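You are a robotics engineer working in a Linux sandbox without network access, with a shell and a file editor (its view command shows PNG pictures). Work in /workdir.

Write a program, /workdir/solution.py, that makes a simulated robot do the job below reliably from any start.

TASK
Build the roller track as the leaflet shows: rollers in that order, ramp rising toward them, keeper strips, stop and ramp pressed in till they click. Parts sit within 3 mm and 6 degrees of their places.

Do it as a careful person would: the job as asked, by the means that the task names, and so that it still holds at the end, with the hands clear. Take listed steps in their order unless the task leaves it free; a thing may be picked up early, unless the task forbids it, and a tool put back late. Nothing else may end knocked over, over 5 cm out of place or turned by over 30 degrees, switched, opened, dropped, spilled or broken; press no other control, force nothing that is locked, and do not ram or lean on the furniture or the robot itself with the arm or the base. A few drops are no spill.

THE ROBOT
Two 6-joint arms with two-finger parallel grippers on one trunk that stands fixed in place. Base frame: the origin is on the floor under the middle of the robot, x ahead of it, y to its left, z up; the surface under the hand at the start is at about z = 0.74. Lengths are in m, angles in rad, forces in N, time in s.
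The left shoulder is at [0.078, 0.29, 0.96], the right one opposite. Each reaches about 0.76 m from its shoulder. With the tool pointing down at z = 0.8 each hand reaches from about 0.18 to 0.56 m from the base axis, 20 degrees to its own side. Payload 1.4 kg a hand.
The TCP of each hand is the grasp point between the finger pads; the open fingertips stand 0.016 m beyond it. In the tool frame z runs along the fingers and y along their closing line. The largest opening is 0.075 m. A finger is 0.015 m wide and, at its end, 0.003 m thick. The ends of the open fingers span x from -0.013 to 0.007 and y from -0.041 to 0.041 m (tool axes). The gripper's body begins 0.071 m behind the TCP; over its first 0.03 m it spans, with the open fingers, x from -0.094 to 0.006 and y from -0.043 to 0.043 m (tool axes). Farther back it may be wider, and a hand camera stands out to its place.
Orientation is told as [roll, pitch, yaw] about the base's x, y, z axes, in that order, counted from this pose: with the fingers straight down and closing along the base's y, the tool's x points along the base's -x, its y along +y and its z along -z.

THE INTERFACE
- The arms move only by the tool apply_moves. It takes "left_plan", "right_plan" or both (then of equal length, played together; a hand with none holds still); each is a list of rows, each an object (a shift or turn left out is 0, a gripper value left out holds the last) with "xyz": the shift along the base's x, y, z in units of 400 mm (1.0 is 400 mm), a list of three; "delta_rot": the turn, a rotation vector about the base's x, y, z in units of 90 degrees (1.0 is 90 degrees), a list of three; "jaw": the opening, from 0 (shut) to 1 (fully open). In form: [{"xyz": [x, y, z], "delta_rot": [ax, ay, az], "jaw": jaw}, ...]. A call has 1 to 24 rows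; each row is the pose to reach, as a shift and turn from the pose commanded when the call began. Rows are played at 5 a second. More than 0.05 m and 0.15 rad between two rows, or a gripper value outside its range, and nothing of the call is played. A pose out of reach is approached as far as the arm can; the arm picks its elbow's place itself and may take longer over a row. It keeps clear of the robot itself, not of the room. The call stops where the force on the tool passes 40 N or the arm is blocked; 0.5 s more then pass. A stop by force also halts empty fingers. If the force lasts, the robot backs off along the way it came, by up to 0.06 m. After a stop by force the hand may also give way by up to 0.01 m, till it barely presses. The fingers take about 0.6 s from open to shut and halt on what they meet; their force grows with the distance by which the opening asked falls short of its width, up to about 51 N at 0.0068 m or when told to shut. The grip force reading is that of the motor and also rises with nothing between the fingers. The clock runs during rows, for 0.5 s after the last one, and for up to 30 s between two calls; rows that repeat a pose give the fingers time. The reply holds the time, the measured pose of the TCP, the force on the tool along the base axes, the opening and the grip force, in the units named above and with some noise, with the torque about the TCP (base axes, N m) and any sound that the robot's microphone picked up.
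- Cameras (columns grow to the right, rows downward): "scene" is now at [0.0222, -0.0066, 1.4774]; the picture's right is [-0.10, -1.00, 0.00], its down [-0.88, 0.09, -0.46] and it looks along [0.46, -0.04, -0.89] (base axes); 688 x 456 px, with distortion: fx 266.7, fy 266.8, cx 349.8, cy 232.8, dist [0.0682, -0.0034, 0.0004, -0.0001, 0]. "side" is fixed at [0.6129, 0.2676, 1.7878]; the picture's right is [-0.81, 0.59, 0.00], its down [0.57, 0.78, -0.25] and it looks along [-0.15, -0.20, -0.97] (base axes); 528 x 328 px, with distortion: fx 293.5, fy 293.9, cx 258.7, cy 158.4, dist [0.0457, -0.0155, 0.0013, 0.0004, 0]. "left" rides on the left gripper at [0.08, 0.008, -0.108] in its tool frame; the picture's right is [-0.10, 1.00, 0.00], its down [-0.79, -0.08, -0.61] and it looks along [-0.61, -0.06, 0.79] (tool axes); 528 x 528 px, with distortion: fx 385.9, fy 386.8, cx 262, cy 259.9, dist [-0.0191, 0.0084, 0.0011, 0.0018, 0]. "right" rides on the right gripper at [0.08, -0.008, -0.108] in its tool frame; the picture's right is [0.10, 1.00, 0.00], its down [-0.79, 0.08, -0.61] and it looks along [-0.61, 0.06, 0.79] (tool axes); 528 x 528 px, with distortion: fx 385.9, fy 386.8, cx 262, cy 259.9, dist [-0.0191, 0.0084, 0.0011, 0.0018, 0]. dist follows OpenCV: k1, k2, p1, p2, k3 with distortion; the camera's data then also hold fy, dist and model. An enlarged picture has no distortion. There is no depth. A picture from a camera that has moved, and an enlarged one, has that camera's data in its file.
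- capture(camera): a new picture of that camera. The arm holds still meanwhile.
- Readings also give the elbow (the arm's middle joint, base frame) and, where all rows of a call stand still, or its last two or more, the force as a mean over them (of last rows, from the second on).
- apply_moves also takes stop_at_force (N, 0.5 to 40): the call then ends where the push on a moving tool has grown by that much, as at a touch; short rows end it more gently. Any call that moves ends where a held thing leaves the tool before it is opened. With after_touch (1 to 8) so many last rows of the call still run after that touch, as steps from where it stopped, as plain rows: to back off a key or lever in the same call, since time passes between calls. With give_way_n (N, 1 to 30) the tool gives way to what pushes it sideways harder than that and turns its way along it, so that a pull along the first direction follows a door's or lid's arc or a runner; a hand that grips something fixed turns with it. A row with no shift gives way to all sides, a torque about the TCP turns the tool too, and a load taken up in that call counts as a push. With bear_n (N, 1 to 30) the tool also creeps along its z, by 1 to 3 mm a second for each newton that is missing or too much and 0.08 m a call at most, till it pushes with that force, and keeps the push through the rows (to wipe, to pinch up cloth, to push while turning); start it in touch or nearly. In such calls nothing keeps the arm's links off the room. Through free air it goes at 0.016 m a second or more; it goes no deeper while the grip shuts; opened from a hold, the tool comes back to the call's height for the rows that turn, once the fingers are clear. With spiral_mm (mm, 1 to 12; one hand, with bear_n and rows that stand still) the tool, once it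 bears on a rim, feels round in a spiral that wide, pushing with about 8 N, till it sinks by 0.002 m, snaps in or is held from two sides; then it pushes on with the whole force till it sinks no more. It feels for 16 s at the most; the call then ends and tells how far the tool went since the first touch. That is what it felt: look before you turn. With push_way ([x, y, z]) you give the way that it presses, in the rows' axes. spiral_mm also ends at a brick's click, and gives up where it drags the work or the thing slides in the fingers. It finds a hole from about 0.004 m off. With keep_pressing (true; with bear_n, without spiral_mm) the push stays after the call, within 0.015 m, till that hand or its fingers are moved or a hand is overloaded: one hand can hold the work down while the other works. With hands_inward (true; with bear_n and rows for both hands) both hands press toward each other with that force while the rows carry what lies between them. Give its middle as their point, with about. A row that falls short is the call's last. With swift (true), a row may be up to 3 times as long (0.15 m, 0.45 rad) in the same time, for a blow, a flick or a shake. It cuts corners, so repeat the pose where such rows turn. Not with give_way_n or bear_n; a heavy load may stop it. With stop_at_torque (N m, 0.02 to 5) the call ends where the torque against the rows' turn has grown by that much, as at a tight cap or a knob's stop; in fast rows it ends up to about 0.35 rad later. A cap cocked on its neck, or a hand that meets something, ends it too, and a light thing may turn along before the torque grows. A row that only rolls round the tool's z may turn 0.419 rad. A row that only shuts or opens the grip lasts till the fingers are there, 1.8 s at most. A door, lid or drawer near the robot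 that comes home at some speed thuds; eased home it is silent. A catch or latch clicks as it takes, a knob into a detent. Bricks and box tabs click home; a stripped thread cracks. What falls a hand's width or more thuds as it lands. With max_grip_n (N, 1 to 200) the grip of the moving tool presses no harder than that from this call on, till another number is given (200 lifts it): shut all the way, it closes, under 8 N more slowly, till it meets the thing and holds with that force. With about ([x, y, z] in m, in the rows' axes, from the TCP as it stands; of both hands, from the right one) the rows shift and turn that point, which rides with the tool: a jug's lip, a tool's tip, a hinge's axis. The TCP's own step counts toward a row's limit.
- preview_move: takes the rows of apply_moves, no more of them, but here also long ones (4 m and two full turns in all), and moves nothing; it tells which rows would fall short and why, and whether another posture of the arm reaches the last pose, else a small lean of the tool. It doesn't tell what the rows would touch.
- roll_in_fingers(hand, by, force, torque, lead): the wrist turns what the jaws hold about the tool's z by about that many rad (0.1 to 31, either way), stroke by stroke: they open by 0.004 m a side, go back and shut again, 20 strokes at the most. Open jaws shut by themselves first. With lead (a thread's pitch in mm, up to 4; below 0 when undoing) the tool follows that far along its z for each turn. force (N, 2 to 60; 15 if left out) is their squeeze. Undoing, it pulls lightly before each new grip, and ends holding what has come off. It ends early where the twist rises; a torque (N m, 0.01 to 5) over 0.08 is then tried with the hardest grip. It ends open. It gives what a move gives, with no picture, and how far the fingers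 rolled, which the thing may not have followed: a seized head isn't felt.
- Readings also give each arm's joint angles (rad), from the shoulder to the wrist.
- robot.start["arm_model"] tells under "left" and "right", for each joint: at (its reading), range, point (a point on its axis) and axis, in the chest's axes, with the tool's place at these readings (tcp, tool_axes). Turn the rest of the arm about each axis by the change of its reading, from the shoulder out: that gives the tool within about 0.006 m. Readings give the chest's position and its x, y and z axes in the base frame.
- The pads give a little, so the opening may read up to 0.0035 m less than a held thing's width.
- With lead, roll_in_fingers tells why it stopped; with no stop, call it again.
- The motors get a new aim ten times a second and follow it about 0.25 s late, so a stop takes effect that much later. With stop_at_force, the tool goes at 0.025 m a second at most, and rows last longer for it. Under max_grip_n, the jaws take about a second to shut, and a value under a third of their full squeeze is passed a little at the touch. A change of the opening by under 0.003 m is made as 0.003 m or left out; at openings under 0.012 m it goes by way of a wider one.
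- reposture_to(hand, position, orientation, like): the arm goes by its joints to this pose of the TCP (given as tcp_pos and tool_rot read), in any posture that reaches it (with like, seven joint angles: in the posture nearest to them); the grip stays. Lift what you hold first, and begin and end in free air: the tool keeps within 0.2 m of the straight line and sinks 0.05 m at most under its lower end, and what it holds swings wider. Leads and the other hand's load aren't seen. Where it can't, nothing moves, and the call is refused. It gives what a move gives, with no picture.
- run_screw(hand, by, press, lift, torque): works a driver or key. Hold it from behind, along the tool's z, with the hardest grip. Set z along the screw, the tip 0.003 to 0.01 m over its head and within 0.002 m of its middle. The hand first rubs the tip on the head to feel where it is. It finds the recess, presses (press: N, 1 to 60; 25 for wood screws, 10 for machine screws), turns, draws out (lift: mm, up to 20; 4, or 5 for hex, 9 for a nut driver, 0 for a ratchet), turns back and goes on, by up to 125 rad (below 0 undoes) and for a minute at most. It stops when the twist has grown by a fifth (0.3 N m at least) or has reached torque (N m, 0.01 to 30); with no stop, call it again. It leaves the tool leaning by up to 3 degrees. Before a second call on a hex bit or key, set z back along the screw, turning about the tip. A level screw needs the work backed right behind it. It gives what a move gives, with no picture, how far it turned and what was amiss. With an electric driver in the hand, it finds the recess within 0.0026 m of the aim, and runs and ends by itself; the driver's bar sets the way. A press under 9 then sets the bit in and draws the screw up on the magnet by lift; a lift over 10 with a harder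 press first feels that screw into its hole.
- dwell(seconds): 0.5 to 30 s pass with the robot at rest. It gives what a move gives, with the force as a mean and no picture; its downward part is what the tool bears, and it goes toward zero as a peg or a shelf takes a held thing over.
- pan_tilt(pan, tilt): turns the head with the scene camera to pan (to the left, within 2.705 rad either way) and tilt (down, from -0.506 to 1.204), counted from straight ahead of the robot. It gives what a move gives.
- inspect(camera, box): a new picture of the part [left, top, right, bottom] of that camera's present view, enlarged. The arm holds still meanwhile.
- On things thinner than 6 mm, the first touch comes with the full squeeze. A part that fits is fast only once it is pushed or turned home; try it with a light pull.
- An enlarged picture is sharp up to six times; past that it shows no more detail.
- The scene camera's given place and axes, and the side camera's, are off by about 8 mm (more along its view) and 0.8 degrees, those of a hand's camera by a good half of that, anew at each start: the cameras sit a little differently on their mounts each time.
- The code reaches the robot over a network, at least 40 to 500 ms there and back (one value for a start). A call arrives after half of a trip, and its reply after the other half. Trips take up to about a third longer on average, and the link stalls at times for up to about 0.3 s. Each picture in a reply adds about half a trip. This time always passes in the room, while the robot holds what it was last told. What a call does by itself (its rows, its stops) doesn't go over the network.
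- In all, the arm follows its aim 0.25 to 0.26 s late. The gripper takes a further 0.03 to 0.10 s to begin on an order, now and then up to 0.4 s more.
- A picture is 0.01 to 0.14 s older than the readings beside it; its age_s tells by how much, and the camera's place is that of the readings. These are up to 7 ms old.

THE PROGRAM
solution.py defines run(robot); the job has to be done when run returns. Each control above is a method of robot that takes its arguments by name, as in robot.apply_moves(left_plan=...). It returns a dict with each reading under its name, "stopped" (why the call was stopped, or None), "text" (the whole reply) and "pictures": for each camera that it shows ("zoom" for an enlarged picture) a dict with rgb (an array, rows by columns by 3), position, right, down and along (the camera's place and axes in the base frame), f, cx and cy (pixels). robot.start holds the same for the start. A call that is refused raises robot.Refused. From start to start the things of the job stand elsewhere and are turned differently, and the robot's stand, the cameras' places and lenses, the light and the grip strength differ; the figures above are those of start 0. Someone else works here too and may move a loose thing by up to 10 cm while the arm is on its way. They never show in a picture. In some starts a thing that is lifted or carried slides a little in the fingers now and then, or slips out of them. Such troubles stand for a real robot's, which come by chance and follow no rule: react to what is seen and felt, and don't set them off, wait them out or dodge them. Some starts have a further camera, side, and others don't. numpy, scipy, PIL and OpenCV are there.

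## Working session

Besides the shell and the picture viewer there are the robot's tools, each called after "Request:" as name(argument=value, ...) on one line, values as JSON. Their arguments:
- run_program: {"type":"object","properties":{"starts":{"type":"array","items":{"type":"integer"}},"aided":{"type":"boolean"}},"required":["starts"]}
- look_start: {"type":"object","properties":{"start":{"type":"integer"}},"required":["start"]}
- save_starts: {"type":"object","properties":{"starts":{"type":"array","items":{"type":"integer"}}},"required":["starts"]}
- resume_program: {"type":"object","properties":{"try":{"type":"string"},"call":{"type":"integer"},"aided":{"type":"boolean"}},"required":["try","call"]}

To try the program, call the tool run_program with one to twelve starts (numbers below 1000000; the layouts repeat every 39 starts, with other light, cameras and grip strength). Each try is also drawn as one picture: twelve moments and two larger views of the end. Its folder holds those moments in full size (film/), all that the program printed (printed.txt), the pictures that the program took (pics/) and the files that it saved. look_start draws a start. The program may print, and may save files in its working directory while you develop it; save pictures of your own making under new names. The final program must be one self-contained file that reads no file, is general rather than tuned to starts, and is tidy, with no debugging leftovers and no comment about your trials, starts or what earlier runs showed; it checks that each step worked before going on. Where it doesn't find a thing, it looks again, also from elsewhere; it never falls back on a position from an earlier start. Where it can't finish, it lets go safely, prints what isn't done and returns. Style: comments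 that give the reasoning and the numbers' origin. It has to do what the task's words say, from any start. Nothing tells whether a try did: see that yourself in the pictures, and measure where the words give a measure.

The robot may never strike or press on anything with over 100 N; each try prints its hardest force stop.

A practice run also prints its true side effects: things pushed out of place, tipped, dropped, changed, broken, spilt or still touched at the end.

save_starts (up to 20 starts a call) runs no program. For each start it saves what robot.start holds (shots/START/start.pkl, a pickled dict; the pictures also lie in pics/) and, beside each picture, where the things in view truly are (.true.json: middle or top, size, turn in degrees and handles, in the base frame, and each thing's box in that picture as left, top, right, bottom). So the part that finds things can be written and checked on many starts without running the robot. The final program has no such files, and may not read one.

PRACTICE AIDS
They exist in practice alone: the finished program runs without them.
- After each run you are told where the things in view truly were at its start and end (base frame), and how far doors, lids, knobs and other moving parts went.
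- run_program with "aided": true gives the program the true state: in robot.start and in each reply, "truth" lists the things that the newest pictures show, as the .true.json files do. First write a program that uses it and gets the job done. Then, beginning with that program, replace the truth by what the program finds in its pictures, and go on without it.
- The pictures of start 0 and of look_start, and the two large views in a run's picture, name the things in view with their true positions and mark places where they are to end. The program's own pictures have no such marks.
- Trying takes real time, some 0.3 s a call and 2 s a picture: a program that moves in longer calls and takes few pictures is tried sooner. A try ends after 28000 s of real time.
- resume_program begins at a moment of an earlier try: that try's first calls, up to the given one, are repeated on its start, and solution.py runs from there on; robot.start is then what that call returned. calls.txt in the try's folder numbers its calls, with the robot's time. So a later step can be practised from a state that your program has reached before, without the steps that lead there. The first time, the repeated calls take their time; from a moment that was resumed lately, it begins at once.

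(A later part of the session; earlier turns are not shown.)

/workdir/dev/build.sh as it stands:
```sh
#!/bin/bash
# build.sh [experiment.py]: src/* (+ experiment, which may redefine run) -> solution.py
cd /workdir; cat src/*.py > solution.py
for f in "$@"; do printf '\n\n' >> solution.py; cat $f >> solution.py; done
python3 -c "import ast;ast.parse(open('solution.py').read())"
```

```bash
cd /workdir; cat src/70_bench.py src/75_sight.py
```

```text
# ---------------------------------------------------------------- the bench as the robot knows it

# In the order of the search: strips may lie on other things, and the dark ramp is what is left over.
PARTS = sorted((kind for kind, _ in PLACES), key=lambda kind: kind is not KEEPER)


def tool_turn(yaw, out=0.0, lean=0.0):
    """Tool orientation by its yaw, its tilt away from the camera's side and its lean, in degrees."""
    return rot_z(yaw * DEG) @ rot_y(-out * DEG) @ rot_x(lean * DEG) @ DOWN


class Bench:
    def __init__(self, robot):
        self.link = Link(robot)
        self.arms = [Arm(self.link, hand) for hand in HANDS]
        self.tall = np.zeros(GRID, np.float32)
        self.fixtures, self.parts = [], []
        self.eye = self.area = self.mat = None  # the scene camera's pose; the free mat in its view and on the grid

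    @property
    def things(self):
        """All that lies on the bench."""
        return self.fixtures + [p for p in self.parts if all(p is not arm.held for arm in self.arms)]

    @property
    def channel(self):
        return self.fixtures[0]

    @property
    def seated(self):
        return [p for p in self.parts if p.seat is not None]

    @property
    def assembly(self):
        """The channel's shape with the parts that sit in it; they hide most of its own edges."""
        return compound([Thing(TRACK, np.eye(4))] + [Thing(p.kind, p.seat) for p in self.seated])

    def sitting(self, seat):
        return next((p for p in self.seated if apart(p.seat, seat)[0] < 0.01), None)

    def astray(self, part):
        """Whether a part has fallen on the channel."""
        P = np.abs(apply(inv(self.channel.T) @ part.T, part.kind.skin))
        cradled = part.kind.round and any(map(part.lies_at, cradles([self.channel])))
        return part.seat is None and not cradled and ((P[:, 0] < 0.24) & (P[:, 1] < 0.022)).any()

    def missing(self, parts):
        kinds = list(PARTS)
        for part in parts:
            kinds.remove(part.kind)
        return kinds

    def move_channel(self, T):
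        self.channel.T = T
        for part in self.seated:
            part.T = T @ part.seat

    def other(self, arm):
        return self.arms[1 - self.arms.index(arm)]

    def terrain(self, *without):
        return Terrain(self.tall, [t for t in self.things if t not in without])

    def terrain_with(self, arm):
        """The terrain for the other hand, when this one holds a part in the middle."""
        hand = Thing(TRACK, arm.T)
        hand.shape = make_gripper(arm.gap)
        return Terrain(self.tall, self.things + [hand, arm.held])

    def resting_places(self, part, terrain):
        """Where a part can be set down on its way: a roller in a free notch, others on free mat."""
        others = [t for t in self.things if t is not part]
        if part.kind.round:
            return [T @ twin for T in cradles([self.channel]) for twin in SPINS
                    if all(norm(t.middle - T[:3, 3]) > 0.03 for t in others if t.kind.round)]
        if part.kind is KEEPER:
            return []
        free = (terrain.maps[..., 0] < TABLE) & self.mat
        room = cv2.distanceTransform(free.astype(np.uint8), cv2.DIST_L2, 3)
        rows, cols = np.indices(GRID)
        places = []
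        for x, y in ((0.33, 0.45), (0.33, 0.2), (0.3, 0), (0.33, -0.2), (0.33, -0.45)):
            r, c = cell(np.array([x, y]))
            merit = np.minimum(room, 70) - 0.25 * np.hypot(rows - r, cols - c)
            r, c = np.unravel_index(merit.argmax(), GRID)
            if room[r, c] > 40:
                places += [pose(rot_z(yaw), [VIEW_X[1] - r * MM, VIEW_Y[1] - c * MM, TABLE]) @ rest
                           for yaw in np.arange(0, 360, 45) * DEG for rest in part.kind.rests[:2]]
        return places

    def park(self, arm):
        """Out of the scene camera's view and of the other arm's way."""
        side = SIDE[arm.hand]
        goal = pose(tool_turn(45 * side), [0.2, 0.52 * side, 1.0])
        if apart(arm.T, goal)[0] > 0.03:
            arm.travel(goal, self.terrain(), 0.03)
        if arm.adrift and not arm.held:
            with suppress(Trouble):  # the next approach finds the aim too, only less well
                arm.regain_aim()

    def overview(self):
        """The bench from above: the scene camera's whole view, and seven enlarged parts of it."""
        for arm in self.arms:
            self.park(arm)
        whole = self.link.picture("scene")
        pictures = [whole]
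        half = 0.31 * whole.f[0] * np.array([1, whole.size[1] / whole.size[0]])
        for x, y in [(0.29, y) for y in (0.47, 0.16, -0.16, -0.47)] + [(0.63, y) for y in (0.38, 0, -0.38)]:
            u = np.clip(whole.pixels(np.array([x, y, TABLE])), half + 1, whole.size - half - 1)
            pictures.append(self.link.enlarged("scene", np.r_[u - half, u + half]))
        return top_view(pictures)

    def survey(self):
        """The first look. The head stays as it is afterward, so that all overviews agree."""
        for tilt in (1.0, 0.88, 1.12):
            self.link.call("pan_tilt", pan=0.0, tilt=tilt)
            view = self.overview()
            self.area, cards = bench_area(view)
            self.fixtures = find_fixtures(view, self.area)
            note("survey", np.round([t.score for t in self.fixtures], 2))
            if len(self.fixtures) == 5:
                break
        if not self.fixtures or self.channel.kind is not TRACK:
            raise Trouble("the channel isn't to be seen")
        self.eye, self.mat = view.at, on_grid(view, self.area) > 0
        self.parts = find_parts(view, self.area, PARTS, self.fixtures)
        note(" parts", [(p.kind.name[:3], round(float(p.score), 2)) for p in self.parts])
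        keep("view", view, items=[(t.kind.name, t.T) for t in self.things])
        self.tall = tall_things(view, self.area, cards, self.things)

    def has_left(self, part, view):
        """Whether a seated part is seen to be gone. It may be hidden, and under a strip a roller can't get out."""
        if any(p.fast and (p is part or p.kind is KEEPER and abs(p.seat[0, 3] - part.seat[0, 3]) < 0.1) for p in self.seated):
            return False
        hiders = hiders_in(view, [p for p in self.parts if p in self.things and p.seat is None], 15 * MM)
        return painted(view, part.kind, inv(view.at) @ part.T, hiders)[1] > 0.6 and find_as_before(view, part, self.things) < 0.15

    def review(self, search=True):
        """Finds channel and parts anew, and checks the seated ones. Tells whether the channel had moved."""
        view = self.overview()
        view.at = self.eye
        cards = bench_area(view)[1]
        T = find_channel_again(view, self.area, self.assembly, self.channel.T, self.fixtures[1:])
        if T is None:
            raise Trouble("the channel isn't to be seen")
        shifted = apart(T, self.channel.T)[0] > 0.003 or apart(T, self.channel.T)[1] > 0.8 * DEG
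        if shifted:
            self.move_channel(T)
        sure = self.seated + [arm.held for arm in self.arms if arm.held]
        loose = [p for p in self.parts if p not in sure]
        self.parts = sure + find_parts(view, self.area, self.missing(sure), self.fixtures + self.seated, loose)
        gone = [part for part in self.seated if self.has_left(part, view)]
        self.parts = [part for part in self.parts if part not in gone]
        self.parts += find_parts(view, self.area, [part.kind for part in gone], self.things)
        note(" review", [(p.kind.name[:3] + "*" * (p.seat is not None) + "+" * (p not in loose + sure), round(float(p.score), 2)) for p in self.parts])
        keep("view", view, items=[(t.kind.name, t.T) for t in self.things])
        self.tall = tall_things(view, self.area, cards, self.things)
        if search and self.missing(self.parts):
            self.search()
            self.tall = tall_things(view, self.area, cards, self.things)
        return shifted

    def search(self):
        """Looks for the missing parts from near by, with the hands' cameras."""
        for arm in self.arms:
            for x, y, out in [(x, y, out) for x, out in ((0.26, 0), (0.42, 0), (0.6, 20)) for y in (0.45, 0.15)]:
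                T = view_pose(arm, tool_turn(0, out), np.array([x, y * SIDE[arm.hand], TABLE]), 0.37, (262, 110))
                if arm.held or not self.missing(self.parts) or arm.leeway(T) < 0.08:
                    continue
                arm.travel(T, self.terrain(), 0.03)
                view = top_view([arm.look(rows=200)])  # the fingers show below that row
                area = self.area & cv2.erode(view.rgb.any(2).astype(np.uint8), disc(9))
                found = find_parts(view, area, self.missing(self.parts), self.things)
                note(" search", arm.hand, x, y, [(p.kind.name[:3], round(float(p.score), 2)) for p in found])
                keep("search", view, items=[(t.kind.name, t.T) for t in found])
                self.parts += [p for p in found if p.score > 0.35]
            self.park(arm)

    def sight_poses(self, arm, terrain):
        """Views of the fixtures, with the wrist in all the ways that the work will need. Where one is out of
        reach, the nearest other point of a fixture takes its place."""
        side, hand = SIDE[arm.hand], hand_points(FULL_GAP)[::3]
        ends = [apply(self.channel.T, [x, 0, 0.02]) for x in (-0.15, 0.15)]
        end, middle = max(ends, key=lambda p: p[1] * side), self.channel.middle
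        rack, holder = [max((t.middle for t in self.fixtures if t.kind is kind), key=lambda p: p[1] * side, default=end)
                        for kind in (ROLLER_RACK, STRIP_HOLDER)]
        points = [apply(t.T, t.kind.middle + k * t.shape.hull.max(0) * X) for t in self.fixtures for k in (0, -0.4, 0.4, -0.8, 0.8)]
        for wanted, yaw, out, lean, distance in (
                (end, -20, 0, 0, 0.36), (end, 0, 20, 0, 0.27), (end, 40, 0, -15, 0.28), (rack, 80, 0, 0, 0.27),
                (rack, 0, -10, 15, 0.28), (end, -50, -15, 0, 0.29), (end, -90, 0, 0, 0.25), (holder, -90, 0, 25, 0.26),
                (middle, -80, 25, 10, 0.26), (middle, -40, 10, -20, 0.27), (middle, -10, 30, 0, 0.25),
                (end, 0, -10, 0, 0.25)):
            for point in [wanted] + sorted(points, key=lambda p: norm(p - wanted)):
                T = view_pose(arm, tool_turn(yaw * side, out, lean * side), point, distance)
                T = moved(T, UP * max(0.0, terrain.shortfall(apply(T, hand)) + 0.055))
                if arm.leeway(T) > 0.1:
                    yield T
                    break

    def calibrate(self):
        """Tells whether both hands saw enough."""
        calibration = Calibration(self.arms, self.fixtures)
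        terrain, seen = self.terrain(), []
        for arm in self.arms:
            for gap in (0.02, FULL_GAP):
                arm.fingers(gap)
                calibration.see_fingers(arm)
            seen.append(0)
            for T in self.sight_poses(arm, terrain):
                with suppress(Trouble):  # one view less does no harm
                    arm.travel(T, terrain, 0.055)
                    arm.settle(T, tries=1)
                    seen[-1] += calibration.see_fixtures(arm, self.parts) > 0
            self.park(arm)
        return min(seen) >= 6


# ---------------------------------------------------------------- close looks with a hand's camera

def other_stances(part, within):
    """The other ways to lie that would cover the same patch of mat, to within that much."""
    kind, T = part.kind, part.T
    level = T[:3, np.argmin(np.abs(T[2, :3]))]
    frame = pose(rot_z(heading(level)), part.middle)
    P = apply(inv(frame) @ T, part.shape.hull)
    found = [T]
    for rest in kind.rests:
        for quarter in range(4):
            R = pose(rot_z(quarter * np.pi / 2)) @ rest
            S = frame @ shift(*(P.min(0) + P.max(0))[:2] / 2, P[:, 2].min()) @ R
            alike = np.abs(np.ptp(apply(R, part.shape.hull), axis=0) - np.ptp(P, axis=0))[:2].max() < within
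            if alike and all(apart(S, other @ twin)[1] > 30 * DEG for other in found for twin in kind.twins):
                found.append(S)
    return [] if kind.round else found[1:]


class Sight:
    """A picture of a hand's camera, and what can be measured in it."""

    def __init__(self, bench, arm):
        self.bench, self.arm, self.pic = bench, arm, arm.look()
        self.tool = arm.T
        other = bench.other(arm)
        self.hands = [own_hand(arm), (make_gripper(other.gap), inv(self.pic.at) @ other.T, 3 * MM)]

    def hiders(self, *without):
        things = self.bench.things + [self.arm.held] * (self.arm.held is not None)
        return self.hands + hiders_in(self.pic, [t for t in things if t not in without])

    def spill(self, part, T):
        """The share of the part's colour round it that it leaves unexplained; that shows up a fit on the wrong edges."""
        paint = part.kind.paints[0]
        if paint in ("white", "black"):  # too much else has these
            return 0.0
        own, others = np.zeros((2, *self.pic.rgb.shape[:2]), np.uint8)
        for t in self.bench.things:
            if t is not part and paint in t.kind.paints:
                silhouette(self.pic, t.shape, t.T, others)
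        far = cv2.distanceTransform(1 - silhouette(self.pic, part.shape, T, own), cv2.DIST_L2, 3)
        far = far[self.pic.paint(paint) & (cv2.dilate(others, disc(13)) == 0) & (far < 25)]
        return (far > 3.5).sum() / max(len(far), 1)  # px; blur spreads colour that far

    def fit(self, part, T, spread):
        """The part's pose near T, and how well that explains the picture."""
        pic, hiders, best = self.pic, self.hiders(part), (T, -1.0)
        for xi in search(pic, part.shape, inv(pic.at) @ T, spread, hiders, 4):
            fit = refine(pic, part.shape, inv(pic.at) @ T, spread, xi, hiders)
            # From near by the edges tell more than the colour, which the hand's shadow changes.
            score = fit.share * (0.3 + 0.7 * painted(pic, part.kind, fit.T, hiders)[0]) - 0.002 * fit.strain
            score = score * min(1.0, fit.seen / 150) - self.spill(part, pic.at @ fit.T)
            best = max(best, (pic.at @ fit.T, score), key=lambda f: f[1])
        return best

    def near(self, part, T, shifts, turns):
        """A fit whose leeway is given in mm and degrees; for a strip along it, across it and upward."""
        axes = rot_z(heading(T[:3, 0])) if part.kind is KEEPER else np.eye(3)
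        return self.fit(part, T, play(part.kind, T, np.multiply(shifts, MM), np.multiply(turns, DEG), axes))

    def loose(self, part):
        """Sets a lying part's pose right; tells whether it was found."""
        # Each fit with the lead that it needs over the plainest one.
        fits = [(self.near(part, T, (3, 3, 0.9), (1.5, 1.5, 3)), 0.04 * (T is not part.T))
                for T in [part.T] + other_stances(part, 0.013)]
        if part.kind is KEEPER:  # slid along its length, it matches all but its ends
            fits.append((self.near(part, part.T, (25, 2, 0.9), (1.5, 0.7, 1.5)), 0.04))
        cradled = part.kind.round and any(map(part.lies_at, cradles(self.bench.fixtures)))
        if max(score for (_, score), _ in fits) < (0.45 if cradled else 0.7):  # a cradle shades and hides a roller
            fits.append((self.near(part, part.T, (7, 7, 6), (8, 8, 8)), 0.1))
        if part.kind.round and not cradled:
            others = [t for t in self.bench.things if t is not part]
            fits += [(self.near(part, grounded(part.kind, pose(R, part.middle), self.bench.eye[:3, 3], others)[0], (4, 4, 3), 9), 0.1)
                     for R in TUMBLES if max(score for (_, score), _ in fits) < 0.7]
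        (T, score), _ = max(fits, key=lambda f: f[0][1] - f[1])
        if part.kind is KEEPER and abs(T[2, 2]) < 0.5:  # its roll shows poorly, so the plain one is preferred
            roll = np.arcsin(KEEPER.rests[1][2, 2]) - np.arcsin(T[2, 2])
            flat = T @ pose(None, part.kind.middle) @ pose(rot_x(-roll * np.sign(T[2, 1]))) @ pose(None, -part.kind.middle)
            fits.append((self.near(part, flat, (3, 3, 0.9), (0.3, 0.7, 1.5)), -0.08))
            (T, score), _ = max(fits, key=lambda f: f[0][1] - f[1])
        note(" loose", part.kind.name, np.round([f[0][1] for f in fits[:5]], 2), "%.2f" % score, mmdeg(T @ inv(part.T) @ pose(None, part.middle))[3:], np.round((apply(T, part.kind.middle) - part.middle) * 1e3, 1), "up %.1f" % (np.arcsin(T[2, 2]) / DEG))
        keep("loose", self.pic, self.arm, items=[(part.kind.name, T)])
        if score > 0.4:
            part.T = upright(T) if part.kind.round else T
        return score > 0.4

    def sits(self, part, seat):
        """Whether a part lies in its seat, the right way round; it may still stand a little proud."""
        there = Thing(part.kind, self.bench.channel.T @ (shift(*seat[:3, 3]) if part.kind.round else seat))
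        fits = [self.near(part, T, (1.2, 1.2, 1), (1, 1, 0.7)) for T in [there.T] + other_stances(there, 0.003)]
        note(" sits", part.kind.name, np.round([f[1] for f in fits], 2), mmdeg(inv(there.T) @ fits[0][0]))
        keep("sits", self.pic, self.arm, items=[(part.kind.name, fits[0][0])])
        return there.lies_at(fits[0][0]) and fits[0][1] > max(0.45, max(score for _, score in fits) - 0.06)

    def offered(self, part):
        """The same for a part in the other hand. Its distance is better known from the arms than from the picture."""
        T, score = self.fit(part, part.T, play(part.kind, part.T, [0.002, 0.002, 0.0005], 1.5 * DEG, self.tool[:3, :3]))
        note(" offered %.2f" % score, mmdeg(pose(self.tool[:3, :3].T) @ shift(*-part.middle) @ T @ inv(part.T) @ pose(self.tool[:3, :3], part.middle)))
        keep("offered", self.pic, self.arm, items=[(part.kind.name, T)])
        if score > 0.3:
            part.T = T
        return score > 0.3

    def in_fingers(self, grip, shifts, turns, roll):
        """A fit of the held part whose leeway is given in mm and degrees, in the tool's axes."""
        part, T, pivot = self.arm.held, self.tool @ grip, apply(self.tool, [0, 0, 0.01])
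        spread = play(part.kind, T, np.multiply(shifts, MM), np.multiply(turns, DEG), self.tool[:3, :3], pivot)
        return self.fit(part, T, np.c_[spread, play(part.kind, T, 0, roll * DEG, T[:3, :3], pivot)[:, 3]])

    def held(self):
        """Measures how the part sits in the fingers. It can slide and swing between the pads; only a strip
        can also roll out of their plane."""
        arm, part, pad = self.arm, self.arm.held, shift(0, 0, 0.01)
        slid = arm.grip @ inv(arm.meant)
        last = pose(rot_y(log_rot(slid[:3, :3])[1]), slid[:3, 3] * [1, 0, 1]) @ arm.meant
        tight, slipped = ((1.2, 0.15, 1), (0.2, 0.8, 0.2)), ((8, 0.2, 4), (0.3, 10, 0.3))
        # Each guess with its leeway, and the lead that it needs over the plainest one. A small part shows
        # its swing poorly, so the grip that was meant stands unless the picture is clearly against it.
        guesses, roll, poor = [(arm.meant, tight, 0), (last, tight, 0.05), (last, slipped, 0.13)], 0, 0.45
        if part.kind is KEEPER:
            grips, roll, poor = [last], 4 * (abs(last[1, 1]) < 0.7), 0.65  # it rolls if held by its edges
            if not roll and arm.gap > arm.width - 0.0005:  # flat, the pads would give 1 mm
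                head = shift(0, 0, 0.035)
                grips, roll = [last @ head @ pose(rot_x(a * DEG)) @ inv(head) for a in (-10, 10)], 3
            guesses = [(grip, *rest) for rest in ((((1.5, 0.15, 1), (0.2, 2, 0.2)), 0), (slipped, 0.04)) for grip in grips]
        fits = [(self.in_fingers(grip, *leeway, roll), lead) for grip, leeway, lead in guesses]
        if max(score for (_, score), _ in fits) < poor:
            fits.append((self.in_fingers(arm.grip, (4, 2, 4), (10, 8, 8), roll), guesses[-1][2] + 0.04))
        (T, score), _ = max(fits, key=lambda f: f[0][1] - f[1])
        T = T if score > 0.33 else None
        note(" held", "%.2f" % score, "gap %.1f" % (arm.gap * 1e3), T is not None and mmdeg(inv(pad) @ inv(self.tool) @ T @ inv(arm.grip) @ pad))
        keep("held", self.pic, self.arm, items=[(part.kind.name, T if T is not None else self.tool @ arm.grip)])
        if T is not None:
            arm.grip = inv(self.tool) @ T
        part.T = self.tool @ arm.grip
        return T is not None

    def channel(self, seat):
        """Where a seat in the channel lies as this arm sees it, or None; the channel's pose follows."""
        channel = self.bench.channel
        T = channel.T
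        spread = play(TRACK, T, [0.002, 0.002, 0.001], np.array([0.3, 0.3, 0.5]) * DEG, pivot=(T @ seat)[:3, 3])
        fit = fit_shape(self.pic, self.bench.assembly, inv(self.pic.at) @ T, spread, self.hiders(channel, *self.bench.seated))
        T, score = self.pic.at @ fit.T, fit.share - 0.002 * fit.strain
        note(" channel", "%.2f" % score, mmdeg(inv(channel.T @ shift(*seat[:3, 3])) @ T @ shift(*seat[:3, 3])))
        LOG[-1].setdefault("items", []).append(("channel", T))
        if score < 0.5:
            return None
        R, p = rot_z(heading(T[:3, 0])), (T @ seat)[:3, 3]
        self.bench.move_channel(pose(R, [*(p - R @ seat[:3, 3])[:2], TABLE]))
        return T @ seat
```

```bash
cd /workdir; cat src/80_work.py
```

```text
# ---------------------------------------------------------------- taking, passing and putting parts

def clear_of(terrain, T, points):
    """The tool's pose straight above T in which these points of it are clear of everything."""
    return moved(T, UP * max(0.0, terrain.shortfall(apply(T, points))))


class Handler:
    def __init__(self, bench):
        self.bench, self.arms = bench, bench.arms
        self.trying = None  # the arm at work, and the pose that it is to take

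    def close_on(self, arm, part, grasps, i):
        arm.fingers(0.0)
        note(" gap %.1f of %.1f force %.0f" % (arm.gap * 1e3, grasps.width[i] * 1e3, arm.read("finger_force")))
        # The pads give by up to 3.5 mm.
        if not grasps.width[i] - 0.005 < arm.gap < grasps.span[i] + 0.003:
            raise Trouble(f"the fingers missed the {part.kind.name}")
        # The pads turn and centre the part; in their plane it stays where they found it.
        off = (inv(arm.T) @ part.T @ grasps.at[i])[:3, 3] * [1, 0, 1]
        arm.held, arm.width = part, grasps.width[i]
        arm.grip = arm.meant = shift(*off) @ inv(grasps.held[i])

    def check_hold(self, arm):
        sight = Sight(self.bench, arm)
        if arm.gap < arm.width - 0.005 or not sight.held():
            raise Trouble(f"the {arm.held.kind.name} slipped")
        return sight

    def find(self, sight, part):
        """Sets a lying part's pose right. A low camera may have something in its way, so it also looks from higher up."""
        if not sight.loose(part):
            sight.arm.settle(moved(sight.tool, 0.055 * UP), tries=1)
            if not Sight(self.bench, sight.arm).loose(part):
                raise Trouble(f"the {part.kind.name} is not where it was")

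    def look_over(self, plan, trust):
        """Brings a hand over the part and finds its exact pose; gives that arm and the best grasp.
        With trust, a part that is found in its seat needs neither."""
        bench, part = self.bench, plan.part
        for _ in range(3):
            (cost, arm, i), g = plan.first_step(), plan.grasps
            if arm is None:
                raise Trouble(f"no way to take the {part.kind.name}")
            T = part.T @ g.at[i]
            self.trying = arm, T
            note("pick", part.kind.name, arm.hand, "cost %.1f" % cost, np.round(part.middle, 3), describe(g, i))
            bench.park(bench.other(arm))
            hover = moved(clear_of(bench.terrain(), T, hand_points(FULL_GAP)), 0.012 * UP)
            # Wide open fingers hide least of the part, but near the robot's body there is no room for them.
            gap = FULL_GAP if arm.leeway(hover) > 0.1 else min(g.span[i] + SPARE, FULL_GAP)
            arm.travel(moved(hover, RUN_UP * UP), bench.terrain(), jaw=gap)
            arm.settle(hover, tries=1)
            sight = Sight(bench, arm)
            if trust and norm(apply(bench.channel.T @ plan.seat, part.kind.middle) - part.middle) < 0.02:
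                if sight.channel(plan.seat) is not None and sight.sits(part, plan.seat):
                    return None, None
            self.find(sight, part)
            far, turn = apart(T, part.T @ g.at[i])
            if far < 0.007 and turn < 8 * DEG:
                return arm, i
        raise Trouble(f"the pictures of the {part.kind.name} disagree")

    def pick(self, arm, part, g, i):
        # Where there is room the fingers open wider, since one that comes down on a part's edge tips it.
        T, spans = part.T @ g.at[i], g.span[i] + np.arange(0, 0.013, 0.004)
        costs = np.maximum.accumulate(hand_costs(arm, self.bench.terrain(part), np.array([T] * len(spans)), spans))
        gap = min(spans[np.argmin(costs - 100 * spans)] + SPARE, FULL_GAP)
        start = clear_of(self.bench.terrain(), T, hand_points(gap))
        arm.fingers(gap)
        arm.settle(start)
        # A lying strip's edges are 4 and 5 mm high; only a touch gets the fingertips surely that low.
        lower = 0.008 * (part.kind is KEEPER and abs(part.T[2, 2]) < 0.5)
        arm.glide(start, moved(T, -lower * UP))
        note(" down", np.round((arm.T - T)[:3, 3] * 1e3, 1), arm.read("ft_force"), "open %.0f" % (gap * 1e3))
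        if (arm.T - T)[2, 3] > max(0.0055, lower):
            raise Trouble(f"the fingers met something beside the {part.kind.name}")
        self.close_on(arm, part, g, i)
        arm.nudge(0.05 * UP, 6)
        self.check_hold(arm)

    def drag(self, part):
        """Pulls a part that no hand can take, with the shut fingertips pressed on it."""
        bench = self.bench
        arm, T, pull, end = Dragging(bench, part).best()
        self.trying = arm, T
        note("drag", part.kind.name, arm.hand, np.round(T[:3, 3], 3), np.round(T[:3, 2], 2), np.round(pull, 3))
        bench.park(bench.other(arm))
        above = moved(clear_of(bench.terrain(), T, hand_points(0)), 0.005 * UP)
        arm.travel(moved(above, RUN_UP * UP), bench.terrain(), jaw=0.0)
        arm.settle(above, tries=2)
        was = part.T
        self.find(Sight(bench, arm), part)
        T = moved(T, apply(part.T @ inv(was), T[:3, 3]) - T[:3, 3])
        # An aim 14 mm too low presses with about 4 N; the hand then trails its aim by 7 mm.
        pressed = moved(T, -0.014 * UP)
        done = moved(pressed, pull + 0.007 * unit(pull))
        arm.glide(above, pressed)
        arm.glide(pressed, done, 0.004)
        arm.glide(done, moved(T, pull + 0.04 * UP))
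        part.T, part.trail = end, part.trail + [was]
        bench.review()

    def hand_over(self, giver, T, grasps, i):
        bench, part, taker = self.bench, giver.held, self.bench.other(giver)
        note("to", taker.hand, describe(grasps, i))
        bench.park(taker)
        self.trying = giver, T @ inv(giver.grip)
        giver.travel(T @ inv(giver.grip), bench.terrain())
        giver.settle(T @ inv(giver.grip), tries=1)
        self.check_hold(giver)
        at, gap = part.T @ grasps.at[i], min(grasps.width[i] + 3 * SPARE, FULL_GAP)
        back = -at[:3, 2]
        self.trying = taker, at
        taker.retreat = back, gap
        taker.travel(moved(at, STAND_OFF * back), bench.terrain_with(giver), jaw=gap)
        taker.settle(moved(at, 0.04 * back), back=back, tries=1)
        self.check_hold(giver)
        if not Sight(bench, taker).offered(part):
            raise Trouble(f"the {part.kind.name} doesn't show to the other hand")
        at = part.T @ grasps.at[i]
        start = moved(at, 0.022 * back)
        taker.settle(start, back=back)
        taker.glide(start, at)
        note(" in", np.round((taker.T - at)[:3, 3] * 1e3, 1))
        self.close_on(taker, part, grasps, i)
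        taker.retreat, giver.retreat = None, (-giver.T[:3, 2], min(giver.width + 2 * SPARE, FULL_GAP))
        self.withdraw(giver)
        self.check_hold(taker)
        return taker

    def withdraw(self, arm):
        """Takes a hand away from the other one. If the robot finds them too near, it cuts the calls short
        until a row leads far enough out."""
        (back, gap), arm.held, arm.retreat = arm.retreat, None, None
        arm.fingers(gap, may_stop=True)
        arm.nudge(0.038 * back, 1 if arm.adrift else 3, may_stop=True)
        arm.nudge(0.062 * back, 2, may_stop=True)
        self.bench.park(arm)

    def line_up(self, arm, goal, seat):
        """Holds the part just above its goal and gives that goal as a picture shows it, with the part."""
        for _ in range(3):
            T = goal @ inv(arm.grip)
            self.trying = arm, T
            points = np.vstack([hand_points(arm.gap), apply(arm.grip, arm.held.kind.skin)])
            above = clear_of(self.bench.terrain(), T, points)
            if apart(arm.T, above)[0] > 0.05:
                arm.travel(moved(above, RUN_UP * UP), self.bench.terrain())
            arm.settle(above, tries=2)
            sight = self.check_hold(arm)
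            if seat is not None:
                goal = sight.channel(seat)
                if goal is None:
                    raise Trouble("the channel is not where it was")
            far, turn = apart(T, goal @ inv(arm.grip))
            if far < 0.003 and turn < 2 * DEG:
                break
        return goal, (above - T)[2, 3]

    def let_go(self, arm, spare=SPARE):
        part = arm.held
        part.T = arm.T @ arm.grip
        arm.fingers(arm.width + spare)
        arm.held = None
        arm.nudge(0.04 * UP, 6)

    def sink(self, arm, T, rim, deep, lift, rubs=()):
        """Lowers the part toward T in short stages, and tells whether it got deep enough. The fits leave 0.4 mm
        a side, and the hand lands that far off by chance; so a part that comes down on a rim is rubbed round on it."""
        level, rubs = rim - 0.006, list(rubs)
        arm.approach(moved(T, level * UP), run=lift + 0.012 - level)
        if norm((arm.T - T)[:2, 3]) > 0.0025:  # the approach went astray
            rubs, level = [], -1.0
        while True:
            high = (arm.T - T)[2, 3]
            note("   sink %.0f" % (level * 1e3), np.round((arm.T - T)[:3, 3] * 1e3, 1), arm.read("ft_force"))
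            if high < 0.0025 or -0.01 < level <= 0 and high < deep:
                return True
            # Friction alone leaves the hand up to 4 mm short of its aim.
            if high - level < 0.007 and level > -0.005:
                level, was = max(level - 0.007, -0.005), level
                arm.glide(moved(T, was * UP), moved(T, level * UP), 0.004)
            elif rubs:
                level, radius = max(high - 0.007, -0.005), rubs.pop(0)
                turns = np.linspace(0, 1, 19)
                arm.trace([moved(T, rot_z(3 * np.pi * t) @ [radius * min(1, 6 * t, 6 - 6 * t), 0, level]) for t in turns])
                note("   rub %.1f" % (radius * 1e3))
            else:
                arm.learn(moved(T, high * UP))
                arm.glide(moved(T, (high - 0.007) * UP), moved(T, lift * UP))
                return False

    def slot_in(self, arm, channel, seat, skew):
        """A strip fits between its groove's end blocks more closely than a picture can place it. So it goes in
        slanting, inner end first: down along the wall's outside, then on against the middle block, then level.
        At first its upper end is swung out by `skew` degrees, so that it is the lower one that finds the wall."""
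        along, out = np.sign(seat[:2, 3])

        def at(back, beside, high, slant=5, skew=0):
            """The tool's pose with the strip that far off its seat (mm, degrees)."""
            off = pose(rot_z(along * out * skew * DEG) @ rot_y(-along * slant * DEG),
                       np.array([along * back, out * (beside + 100 * skew * DEG), high]) * MM)
            return channel @ shift(*seat[:3, 3]) @ off @ pose(seat[:3, :3]) @ inv(arm.grip)

        def off_by(T):
            return (arm.T - T)[:3, 3] @ channel[:3, :3] * [along, out, 1] / MM

        # The lower end passes the wall's top 4 mm outside of it, and lies against it before it meets the lip.
        top, leaning, low = [at(10, beside, high, 5, skew) for beside, high in ((4.5, 42), (-2.5, 20), (-2.5, 11))]
        arm.approach(leaning, unit((top - leaning)[:3, 3]), 0.035)
        note("   wall", np.round(off_by(leaning), 1), arm.read("ft_force"))
        if off_by(leaning)[2] < 5:
            arm.glide(leaning, low, 0.003)
        note("   low", np.round(off_by(low), 1), arm.read("ft_force"))
        if off_by(low)[2] > 5 or off_by(low)[1] > 7:  # on the lip, or outside of it
            arm.glide(arm.T, at(10, 4.5, 50))
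            return False
        for back in range(5, -16, -4):
            low, was = at(back, -1, 11), low
            arm.glide(was, low, 0.002)
            note("   slide", back, np.round(off_by(low), 1), arm.read("ft_force"))
            # The block shows as a lag, which friction alone can bring to 7 mm for a moment.
            if off_by(low)[0] > (4.5 if back < 0 else 9):
                break
        end = back + off_by(low)[0]
        down = at(end - 3, -1, -1, 0)
        arm.glide(low, down, 0.003)
        note("   level", np.round(off_by(down), 1), arm.read("ft_force"))
        arm.glide(down, at(end, 0, 2, 0))
        return True

    def insert(self, arm, seat):
        part, fit = arm.held, FITS[arm.held.shape]
        aim = moved(seat, fit.drop * UP)
        # The camera tells least how a long part points, and how far off a small one is. So these are varied.
        for attempt, (skew, nearer) in enumerate(((1, 0), (2.2, 1.7), (0, -1.7), (1, 3.2), (2.2, -3.2), (-1, 0))):
            goal, lift = self.line_up(arm, self.bench.channel.T @ aim, aim)
            if part.kind is KEEPER:
                done = self.slot_in(arm, goal @ inv(aim), seat, skew)
            else:
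                T = goal @ inv(arm.grip)
                T = moved(T, nearer * MM * unit(np.cross(UP, T[:3, 1])))
                done = self.sink(arm, T, fit.rim - fit.drop, fit.deep - fit.drop, lift, (0.0015, 0.003))
            if done:
                break
        else:
            raise Trouble(f"the {part.kind.name} doesn't go in")
        note("inserted", attempt)
        self.let_go(arm, SPARE * 0.6)
        part.T = self.bench.channel.T @ (shift(*seat[:3, 3]) if part.kind.round else seat)
        arm.fingers(max(arm.gap, 0.04))
        sight = Sight(self.bench, arm)
        sight.channel(seat)
        if not sight.sits(part, seat):
            sight.loose(part)
            raise Trouble(f"the {part.kind.name} is not in its seat")

    def set_down(self, arm, goal):
        goal, lift = self.line_up(arm, goal, None)
        self.sink(arm, goal @ inv(arm.grip), 0.006, 0.0, lift)
        self.let_go(arm)

    def put_away(self, arm):
        """Sets what the hand holds on the mat, however it is held."""
        terrain = self.bench.terrain()
        points = np.vstack([hand_points(arm.gap)[::4], apply(arm.grip, arm.held.kind.skin[::5])])
        # The hand tilts as far as it must to lay a roller or a strip nearly flat.
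        length = arm.grip[:3, :3] @ (Y * arm.held.kind.round + X * (arm.held.kind is KEEPER))
        out = min((0, 20, -20, 40, -40), key=lambda out: max(abs(tool_turn(0, out)[2] @ length), 0.2))
        tools = np.array([pose(R, (x, y, TABLE - (points @ R[2]).min())) for yaw in range(0, 360, 45)
                          for R in [tool_turn(yaw, out)] for x in np.arange(0.24, 0.58, 0.03) for y in np.arange(-0.6, 0.6, 0.03)])
        P = carried(tools, points)
        blocked = (terrain.room(P) < len(MARGINS)) | ~self.bench.mat[cell(P)] & (P[..., 2] < TABLE + 0.04)
        costs = reach_costs(arm, tools, arm.gap + SPARE) + blocked.sum(1) + 10 * np.abs(tools[:, 0, 3] - 0.35)
        T = tools[costs.argmin()]
        note("put away", arm.held.kind.name, np.round(T[:3, 3], 3), "%.1f" % costs.min())
        arm.travel(moved(T, 0.04 * UP), terrain)
        arm.approach(moved(T, 0.015 * UP))
        arm.glide(moved(T, 0.015 * UP), T, 0.004, may_stop=True)
        self.let_go(arm)

    def press(self, part, along, limit):
        """Presses on a part, `along` off its middle, with the shut fingertips till it snaps or the force
        reads the limit. Tells whether it snapped, and how far above its seat the first touch came."""
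        bench, terrain, top = self.bench, self.bench.terrain(part), np.array([along, 0, FITS[part.shape].top])
        spot = apply(part.T, top)
        tools = [fingertips_on(arm, spot, (0, 8, 16, 24, -12, -24)) for arm in self.arms]
        costs = np.array([goal_costs(arm, terrain, T, np.zeros(len(T))) for arm, T in zip(self.arms, tools)])
        k, i = np.unravel_index(costs.argmin(), costs.shape)
        arm, T = self.trying = self.arms[k], tools[k][i]
        note("press", part.kind.name, arm.hand, "%.1f" % costs.min(), np.round(T[:3, 2], 2))
        bench.park(bench.other(arm))
        arm.travel(moved(T, (0.016 + RUN_UP) * UP), bench.terrain(), jaw=0.0)
        arm.settle(moved(T, 0.016 * UP), tries=1)
        seat = Sight(bench, arm).channel(part.seat)
        if seat is None:
            raise Trouble("the channel is not where it was")
        T = moved(T, apply(seat, top) - spot)
        above = moved(T, 0.016 * UP)
        arm.settle(above)
        snaps = bench.link.snaps
        arm.glide(above, moved(T, -0.007 * UP), 0.004)
        q, touch = arm.q, arm.T
        high = (touch - T)[2, 3]
        note("   touch", np.round((touch - T)[:3, 3] * 1e3, 1), arm.read("ft_force"))
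        # The strips lie near the channel's edge, so the push leans 6 degrees toward its middle, lest it tip.
        way = bench.channel.T[:3, :3] @ unit([0, -0.1 * np.sign(part.seat[1, 3]), -1])
        push, force = 4.0, 0.0
        while -0.005 < high < 0.008 and bench.link.snaps == snaps and force < limit and push < 50 and not arm.adrift:
            push, was = push + np.clip((limit + 1 - force) / 2, 1.5, 7), push
            arm.bear(q, np.outer(np.linspace(was, push, 3)[1:], way))
            force = norm(arm.read("ft_force"))
            note("   press %.0f" % push, np.round((arm.T - T)[:3, 3] * 1e3, 1), arm.read("ft_force"))
        # The arm eases off slowly: the channel is light, and a hand that springs back drags it along.
        if not arm.adrift:
            arm.bear(q, np.outer(np.linspace(push, 0, 6)[1:], way))
        arm.glide(touch, moved(above, 0.02 * UP))
        return bench.link.snaps > snaps, high

    def move(self, plan, trust):
        """Takes a part a stage toward its seat, and tells whether it is there."""
        bench, part = self.bench, plan.part
        arm = next((arm for arm in self.arms if arm.held is part), None)
        if arm is None:
            arm, i = self.look_over(plan, trust)
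            if arm is None:
                return True
            self.pick(arm, part, plan.grasps, i)
        for _ in range(4):
            what, T, i = plan.next_stop(arm)
            if what is None:
                break
            if what == "air":
                arm = self.hand_over(arm, T, plan.grasps, i)
                continue
            if what == "goal" or part.kind.round:
                self.insert(arm, moved(inv(bench.channel.T) @ T, -FITS[part.shape].drop * UP))
            else:
                self.set_down(arm, T)
            return what == "goal"
        self.put_away(arm)
        raise Trouble(f"no way on for the {part.kind.name}")

    def get_clear(self):
        """After a trouble: the hands go up and away, and keep only what they still surely hold."""
        if self.trying:
            self.trying[0].shunned.append(self.trying[1])
        for arm in sorted(self.arms, key=lambda arm: arm.retreat is None):
            if arm.held and arm.gap < arm.width - 0.005:
                arm.held = None
            if arm.retreat is not None:
                self.withdraw(arm)
            elif arm.T[2, 3] < TABLE + 0.1:
                if not arm.held:
                    arm.fingers(arm.gap + SPARE, may_stop=True)
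                arm.nudge(0.05 * UP, 6, may_stop=True)
```

```bash
cd /workdir; cat src/90_job.py; cat dev/dbg.py dev/x_run.py dev/x_inject.py
```

```text
# ---------------------------------------------------------------- the job

MOST_STAGES, MOST_TROUBLES = 80, 30  # a smooth job takes about 20 stages
SETBACKS = (Trouble, ValueError, IndexError, cv2.error)  # an odd picture may also upset a computation


class Job:
    def __init__(self, robot):
        self.bench = Bench(robot)
        self.handler = Handler(self.bench)
        self.doubted = []  # seats in which a part would not go home
        self.pops = 0  # those that have been seen to
        self.failures = {}  # by part

    def undone(self, places=PLACES):
        sitting = [self.bench.sitting(seat) for _, seat in places]
        return [place for place, part in zip(places, sitting) if not (part and (part.fast or part.kind.round))]

    def prepare(self):
        """The fixtures are the yardstick for the arms, so none may move while they are measured."""
        for _ in range(3):
            self.bench.survey()
            if self.bench.calibrate() and not self.bench.review():
                return
        raise Trouble("the hands' cameras don't make out the bench")

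    def choices(self, places):
        """Shares the parts out among the places; gives the pairs of part and seat in the order to try them."""
        bench, ranked = self.bench, []
        for kind in dict.fromkeys(kind for kind, _ in places):
            # A seated roller may have to move on, to free the only notch that another one can be brought to.
            parts = [p for p in bench.parts if p.kind is kind and (p.seat is None or kind.round)]
            seats = [seat for k, seat in places if k is kind and (kind.round or not bench.sitting(seat))]
            if not parts or not seats:
                continue
            costs = rough_costs(bench, kind, parts, seats)
            costs += 5 * (costs > 0) * np.array([[p.seat is not None] for p in parts])
            for i, j in zip(*linear_sum_assignment(costs)):
                part, seat, cost = parts[i], seats[j], costs[i, j]
                others = [p for p in bench.parts if p is not part and p in bench.things]
                if bench.sitting(seat) is part:
                    continue
                # Rollers that need a free notch on their way go first. Of the strips, the standing ones
                # are in the way of the others, and so is one that lies on another.
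                rank = -cost if kind.round else cost - 30 * part.T[2, 2] - 1000 * (part.middle[2] - TABLE)
                rank += 20 * self.failures.get(part, 0) - 500 * (cost == 0) - 1000 * (part not in bench.things)
                place = apply(bench.channel.T @ seat, kind.middle)
                ranked.append((rank + 200 * any(norm(p.middle - place) < 0.02 for p in others), part, seat))
        if not ranked:
            raise Trouble("a part is missing")
        return [choice[1:] for choice in sorted(ranked, key=lambda choice: choice[0])]

    def press_home(self, part):
        """One that doesn't snap is pressed harder and at other spots. If it lies low and still stays silent,
        it was home before, given that a snap is unaccounted for or that putting it in anew hasn't helped."""
        link, heights = self.bench.link, []
        for along, limit in zip((0, 0.052, -0.052) if part.kind is KEEPER else (0, 0), (33, 37, 37)):
            part.fast, high = self.handler.press(part, along, limit)
            heights.append(high)
            note("pressed", part.fast, "%.1f" % (high * 1e3), truth(part.kind.name.split()[-1], part.middle))
            if part.fast:
                return
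        heard = link.snaps - link.pops > sum(other.fast for other in self.bench.seated)
        part.fast = np.abs(heights).max() < 0.004 and (heard or any(seat is part.seat for seat in self.doubted))
        if not part.fast:
            self.doubted.append(part.seat)
            part.seat = None
            raise Trouble(f"the {part.kind.name} doesn't click")

    def stage(self, places):
        """One stage of work on these places."""
        bench = self.bench
        for arm in bench.arms:
            if arm.held and (self.failures.get(arm.held, 0) % 3 == 2 or all(arm.held.kind is not kind for kind, _ in places)):
                self.handler.put_away(arm)
                bench.review()
        for _, seat in self.undone(places):
            if bench.sitting(seat) and not any(arm.held for arm in bench.arms):
                return self.press_home(bench.sitting(seat))
        choices = self.choices(places)
        choices = [(part, seat) for part, seat in choices if part not in bench.things or bench.astray(part)] or choices
        plans = (way(bench, part, seat) for way in (Plan, Detour) for part, seat in choices
                 if way is Plan or self.failures.get(part, 0) % 4 < 3)
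        plan = next((plan for plan in plans if plan.part not in bench.things or plan.first_step()[1]), None)
        part, seat = (plan.part, plan.seat) if plan else choices[0]
        part.seat, snaps = None, bench.link.snaps
        try:
            if plan is None and not part.lies_at(bench.channel.T @ seat):
                return self.handler.drag(part)
            there = plan is None or self.handler.move(plan, all(seat is not other for other in self.doubted))
        except Trouble:
            self.failures[part] = self.failures.get(part, 0) + 1
            raise
        if there:
            part.seat, part.fast = seat, bench.link.snaps > snaps and not part.kind.round
            bench.move_channel(bench.channel.T)
            note("SEATED", part.kind.name, "t %.0f" % bench.link.last["time_s"], truth(part.kind.name.split()[-1], part.middle), truth("channel"))

    def work(self):
        troubles, upset = 0, False
        for _ in range(MOST_STAGES):
            try:
                if upset:
                    self.handler.get_clear()
                    self.bench.review()
                    upset = False
                if self.bench.link.pops > self.pops:  # the sound doesn't tell which part came out
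                    self.pops = self.bench.link.pops
                    for part in self.bench.seated:
                        part.fast = False
                    self.bench.review()
                places = next((step for step in STEPS if self.undone(step)), None)
                if places is None:
                    return
                self.handler.trying = None
                self.stage(places)
                if not self.undone(places):  # a look at the whole before the next step
                    self.bench.review()
                    checkpoint(self.bench, "step%d" % [s is places for s in STEPS].index(True))
            except SETBACKS as trouble:
                note("TROUBLE", trouble if isinstance(trouble, Trouble) else traceback.format_exc())
                troubles, upset = troubles + 1, True
                if troubles > MOST_TROUBLES:
                    raise

    def leave(self):
        """Hands empty and clear of the work."""
        with suppress(Trouble):
            if any(arm.held or arm.T[2, 3] < TABLE + 0.1 for arm in self.bench.arms):
                self.handler.get_clear()
        for arm in self.bench.arms:
            with suppress(Trouble):
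                if arm.held:
                    self.handler.put_away(arm)
                self.bench.park(arm)


def run(robot):
    job = Job(robot)
    try:
        job.prepare()
        checkpoint(job.bench, "cal")
        job.work()
    except SETBACKS as trouble:
        print("Gave up:", trouble)
    finally:
        job.leave()
    undone = job.undone()
    print("Not done: " + ", ".join(kind.name for kind, _ in undone) if undone else "The roller track is built.")
import pickle,traceback,time
np.set_printoptions(precision=4,suppress=True,linewidth=200)
LOG=[]; NOTES=[]; HOOK={}; CNT=[None]
KINDS={k.name:k for k in list(ROLLERS.values())+[KEEPER,CARTON_STOP,ENTRY_RAMP,TRACK,ROLLER_RACK,STRIP_HOLDER]}
def note(*a):
    NOTES.append(' '.join(str(x) for x in a)); open('notes.txt','a').write(NOTES[-1]+'\n')
def keep(tag,pic,arm=None,**k):
    if tag not in('cal',): note('   #%d'%len(LOG),tag,'call',CNT[0] and CNT[0].n)
    LOG.append(dict(tag=tag,rgb=cv2.imencode('.png',pic.rgb)[1],f=pic.f,c=pic.c,dist=pic.dist,at=pic.at,gap=arm and arm.gap,mount=arm and arm.mount,state=state(),hand=arm and arm.hand,truth=CNT[0] and CNT[0].truth,**k))
def dump(**k): pickle.dump(dict(log=LOG,**k),open('log.pkl','wb'))
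def mmdeg(T): return np.round(log_pose(T)*([1e3]*3+[1/DEG]*3),1)
def describe(k,i):
    g=k if isinstance(k,Grasps) else GRASPS[k.shape]; H=g.held[i]; A=g.at[i]
    return 'w%.0f tip%s dir%s lean%.0f'%(g.width[i]*1e3,np.round(apply(H,[0,0,TIP])*1e3).astype(int),np.round(H[:3,2],2),apart(A,H)[1]/DEG)
class Counter:
    def __init__(s,robot,n=0): s.r=robot; s.n=n; s.start=robot.start; s.Refused=robot.Refused; s.truth=None; CNT[0]=s
    def __getattr__(s,name):
        def f(**k):
            s.n+=1; r=getattr(s.r,name)(**k); s.truth=r.get('truth',s.truth)
            extra=[l for l in r.get('text','').split('\n') if name not in('capture','inspect') and not l.startswith(('time_s','left_','right_','chest','head ')) and l.strip()]
            extra=[l for l in extra if not l.startswith(('Played','truth')) and 'joints allow' not in l and not l.startswith('stops so far')]
            if extra: note('   >>',s.n,name,' | '.join(extra)[:300])
            return r
        return f
def checkpoint(b,tag):
    b.link.call('dwell',seconds=0.5); n=CNT[0].n
    pk=lambda t:(t.kind.name,t.T,t.score,{k:v for k,v in t.__dict__.items() if k not in('kind','shape','T','score')})
    S=dict(n=n,arms=[dict({k:v for k,v in a.__dict__.items() if k not in('link','held')},held=b.parts.index(a.held) if a.held else None) for a in b.arms],
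           fixtures=[pk(t) for t in b.fixtures],parts=[pk(t) for t in b.parts],rest={k:v for k,v in b.__dict__.items() if k not in('link','arms','fixtures','parts')})
    import gzip; pickle.dump(S,gzip.open('cp_%s.pkl'%tag,'wb',1)); note('CHECKPOINT',tag,'call',n,'t',b.link.last['time_s'])
def restore(robot,f):
    import gzip; S=pickle.load(gzip.open(f,'rb')); b=Bench(Counter(robot,S['n'])); b.__dict__.update(S['rest'])
    def un(t): x=Thing(KINDS[t[0]],t[1],t[2]); x.__dict__.update(t[3]); return x
    b.fixtures=[un(t) for t in S['fixtures']]; b.parts=[un(t) for t in S['parts']]
    for a,d in zip(b.arms,S['arms']): a.__dict__.update(d); a.lag=LAG.copy(); a.held=None if d['held'] is None else b.parts[d['held']]
    return b
def truth(name,near=None):
    T=[t for t in CNT[0].truth or [] if name in t['name']]
    if near is not None and T: T=[min(T,key=lambda t:norm(np.subtract(t['centre'],near)))]
    return [(t['centre'],t['yaw'],t['tilt']) for t in T]
_init=Bench.__init__
def _bi(b,robot): _init(b,robot); HOOK['b']=b
Bench.__init__=_bi
def state():
    b=HOOK.get('b')
    return b and dict(fixtures=[(t.kind.name,t.T) for t in b.fixtures],parts=[(t.kind.name,t.T,t.seat) for t in b.parts],
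        arms=[dict(T=a.T,gap=a.gap,mount=a.mount,held=b.parts.index(a.held) if a.held in b.parts else None,grip=a.grip,meant=a.meant,width=a.width) for a in b.arms])
_run=run
def run(robot):
    t0=time.time(); c=Counter(robot)
    try: _run(c)
    except Exception: note(traceback.format_exc()); print('CRASH')
    finally: print('troubles',sum(n.startswith('TROUBLE') for n in NOTES),'real %.0f cpu %.0f'%(time.time()-t0,time.process_time())); dump()
_play=Arm.play; INJ=dict(n=0,rng=None,most=4,p=0.16)
def _inj(arm,aims,jaw=None,may_stop=False,**o):
    if INJ['rng'] is None: INJ['rng']=np.random.default_rng(int(abs(arm.link.robot.start['left_tcp_pos'][0])*1e5)+7)
    rng=INJ['rng']; import inspect as _i; callers=[f.function for f in _i.stack()[1:5]]
    if arm.held and jaw is None and 'travel' in callers and len(aims)>4 and 'put_away' not in callers and INJ['n']<INJ['most'] and rng.random()<INJ['p']:
        INJ['n']+=1; k=int(rng.integers(1,len(aims)))
        _play(arm,aims[:k]); note('INJECT',arm.held.kind.name,np.round(arm.T[:3,3],3))
        _play(arm,[arm.aim]*2,min(arm.gap+0.03,FULL_GAP)); arm.link.call('dwell',seconds=0.5); _play(arm,[arm.aim]*3,0.0)
        raise Trouble('injected: the held thing left the tool')
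    return _play(arm,aims,jaw,may_stop,**o)
Arm.play=_inj
```

```bash
cd /workdir; cp -r src dev/old/src_ctx10; dev/build.sh dev/dbg.py dev/x_run.py; df -h /workdir | tail -1; du -sh runs; free -m
```

```text
/dev/vda        252G  9.0G   73G  12% /
7.4G	runs
               total        used        free      shared  buff/cache   available
Mem:            3984         385        2870          13         970        3599
Swap:              0           0           0
```

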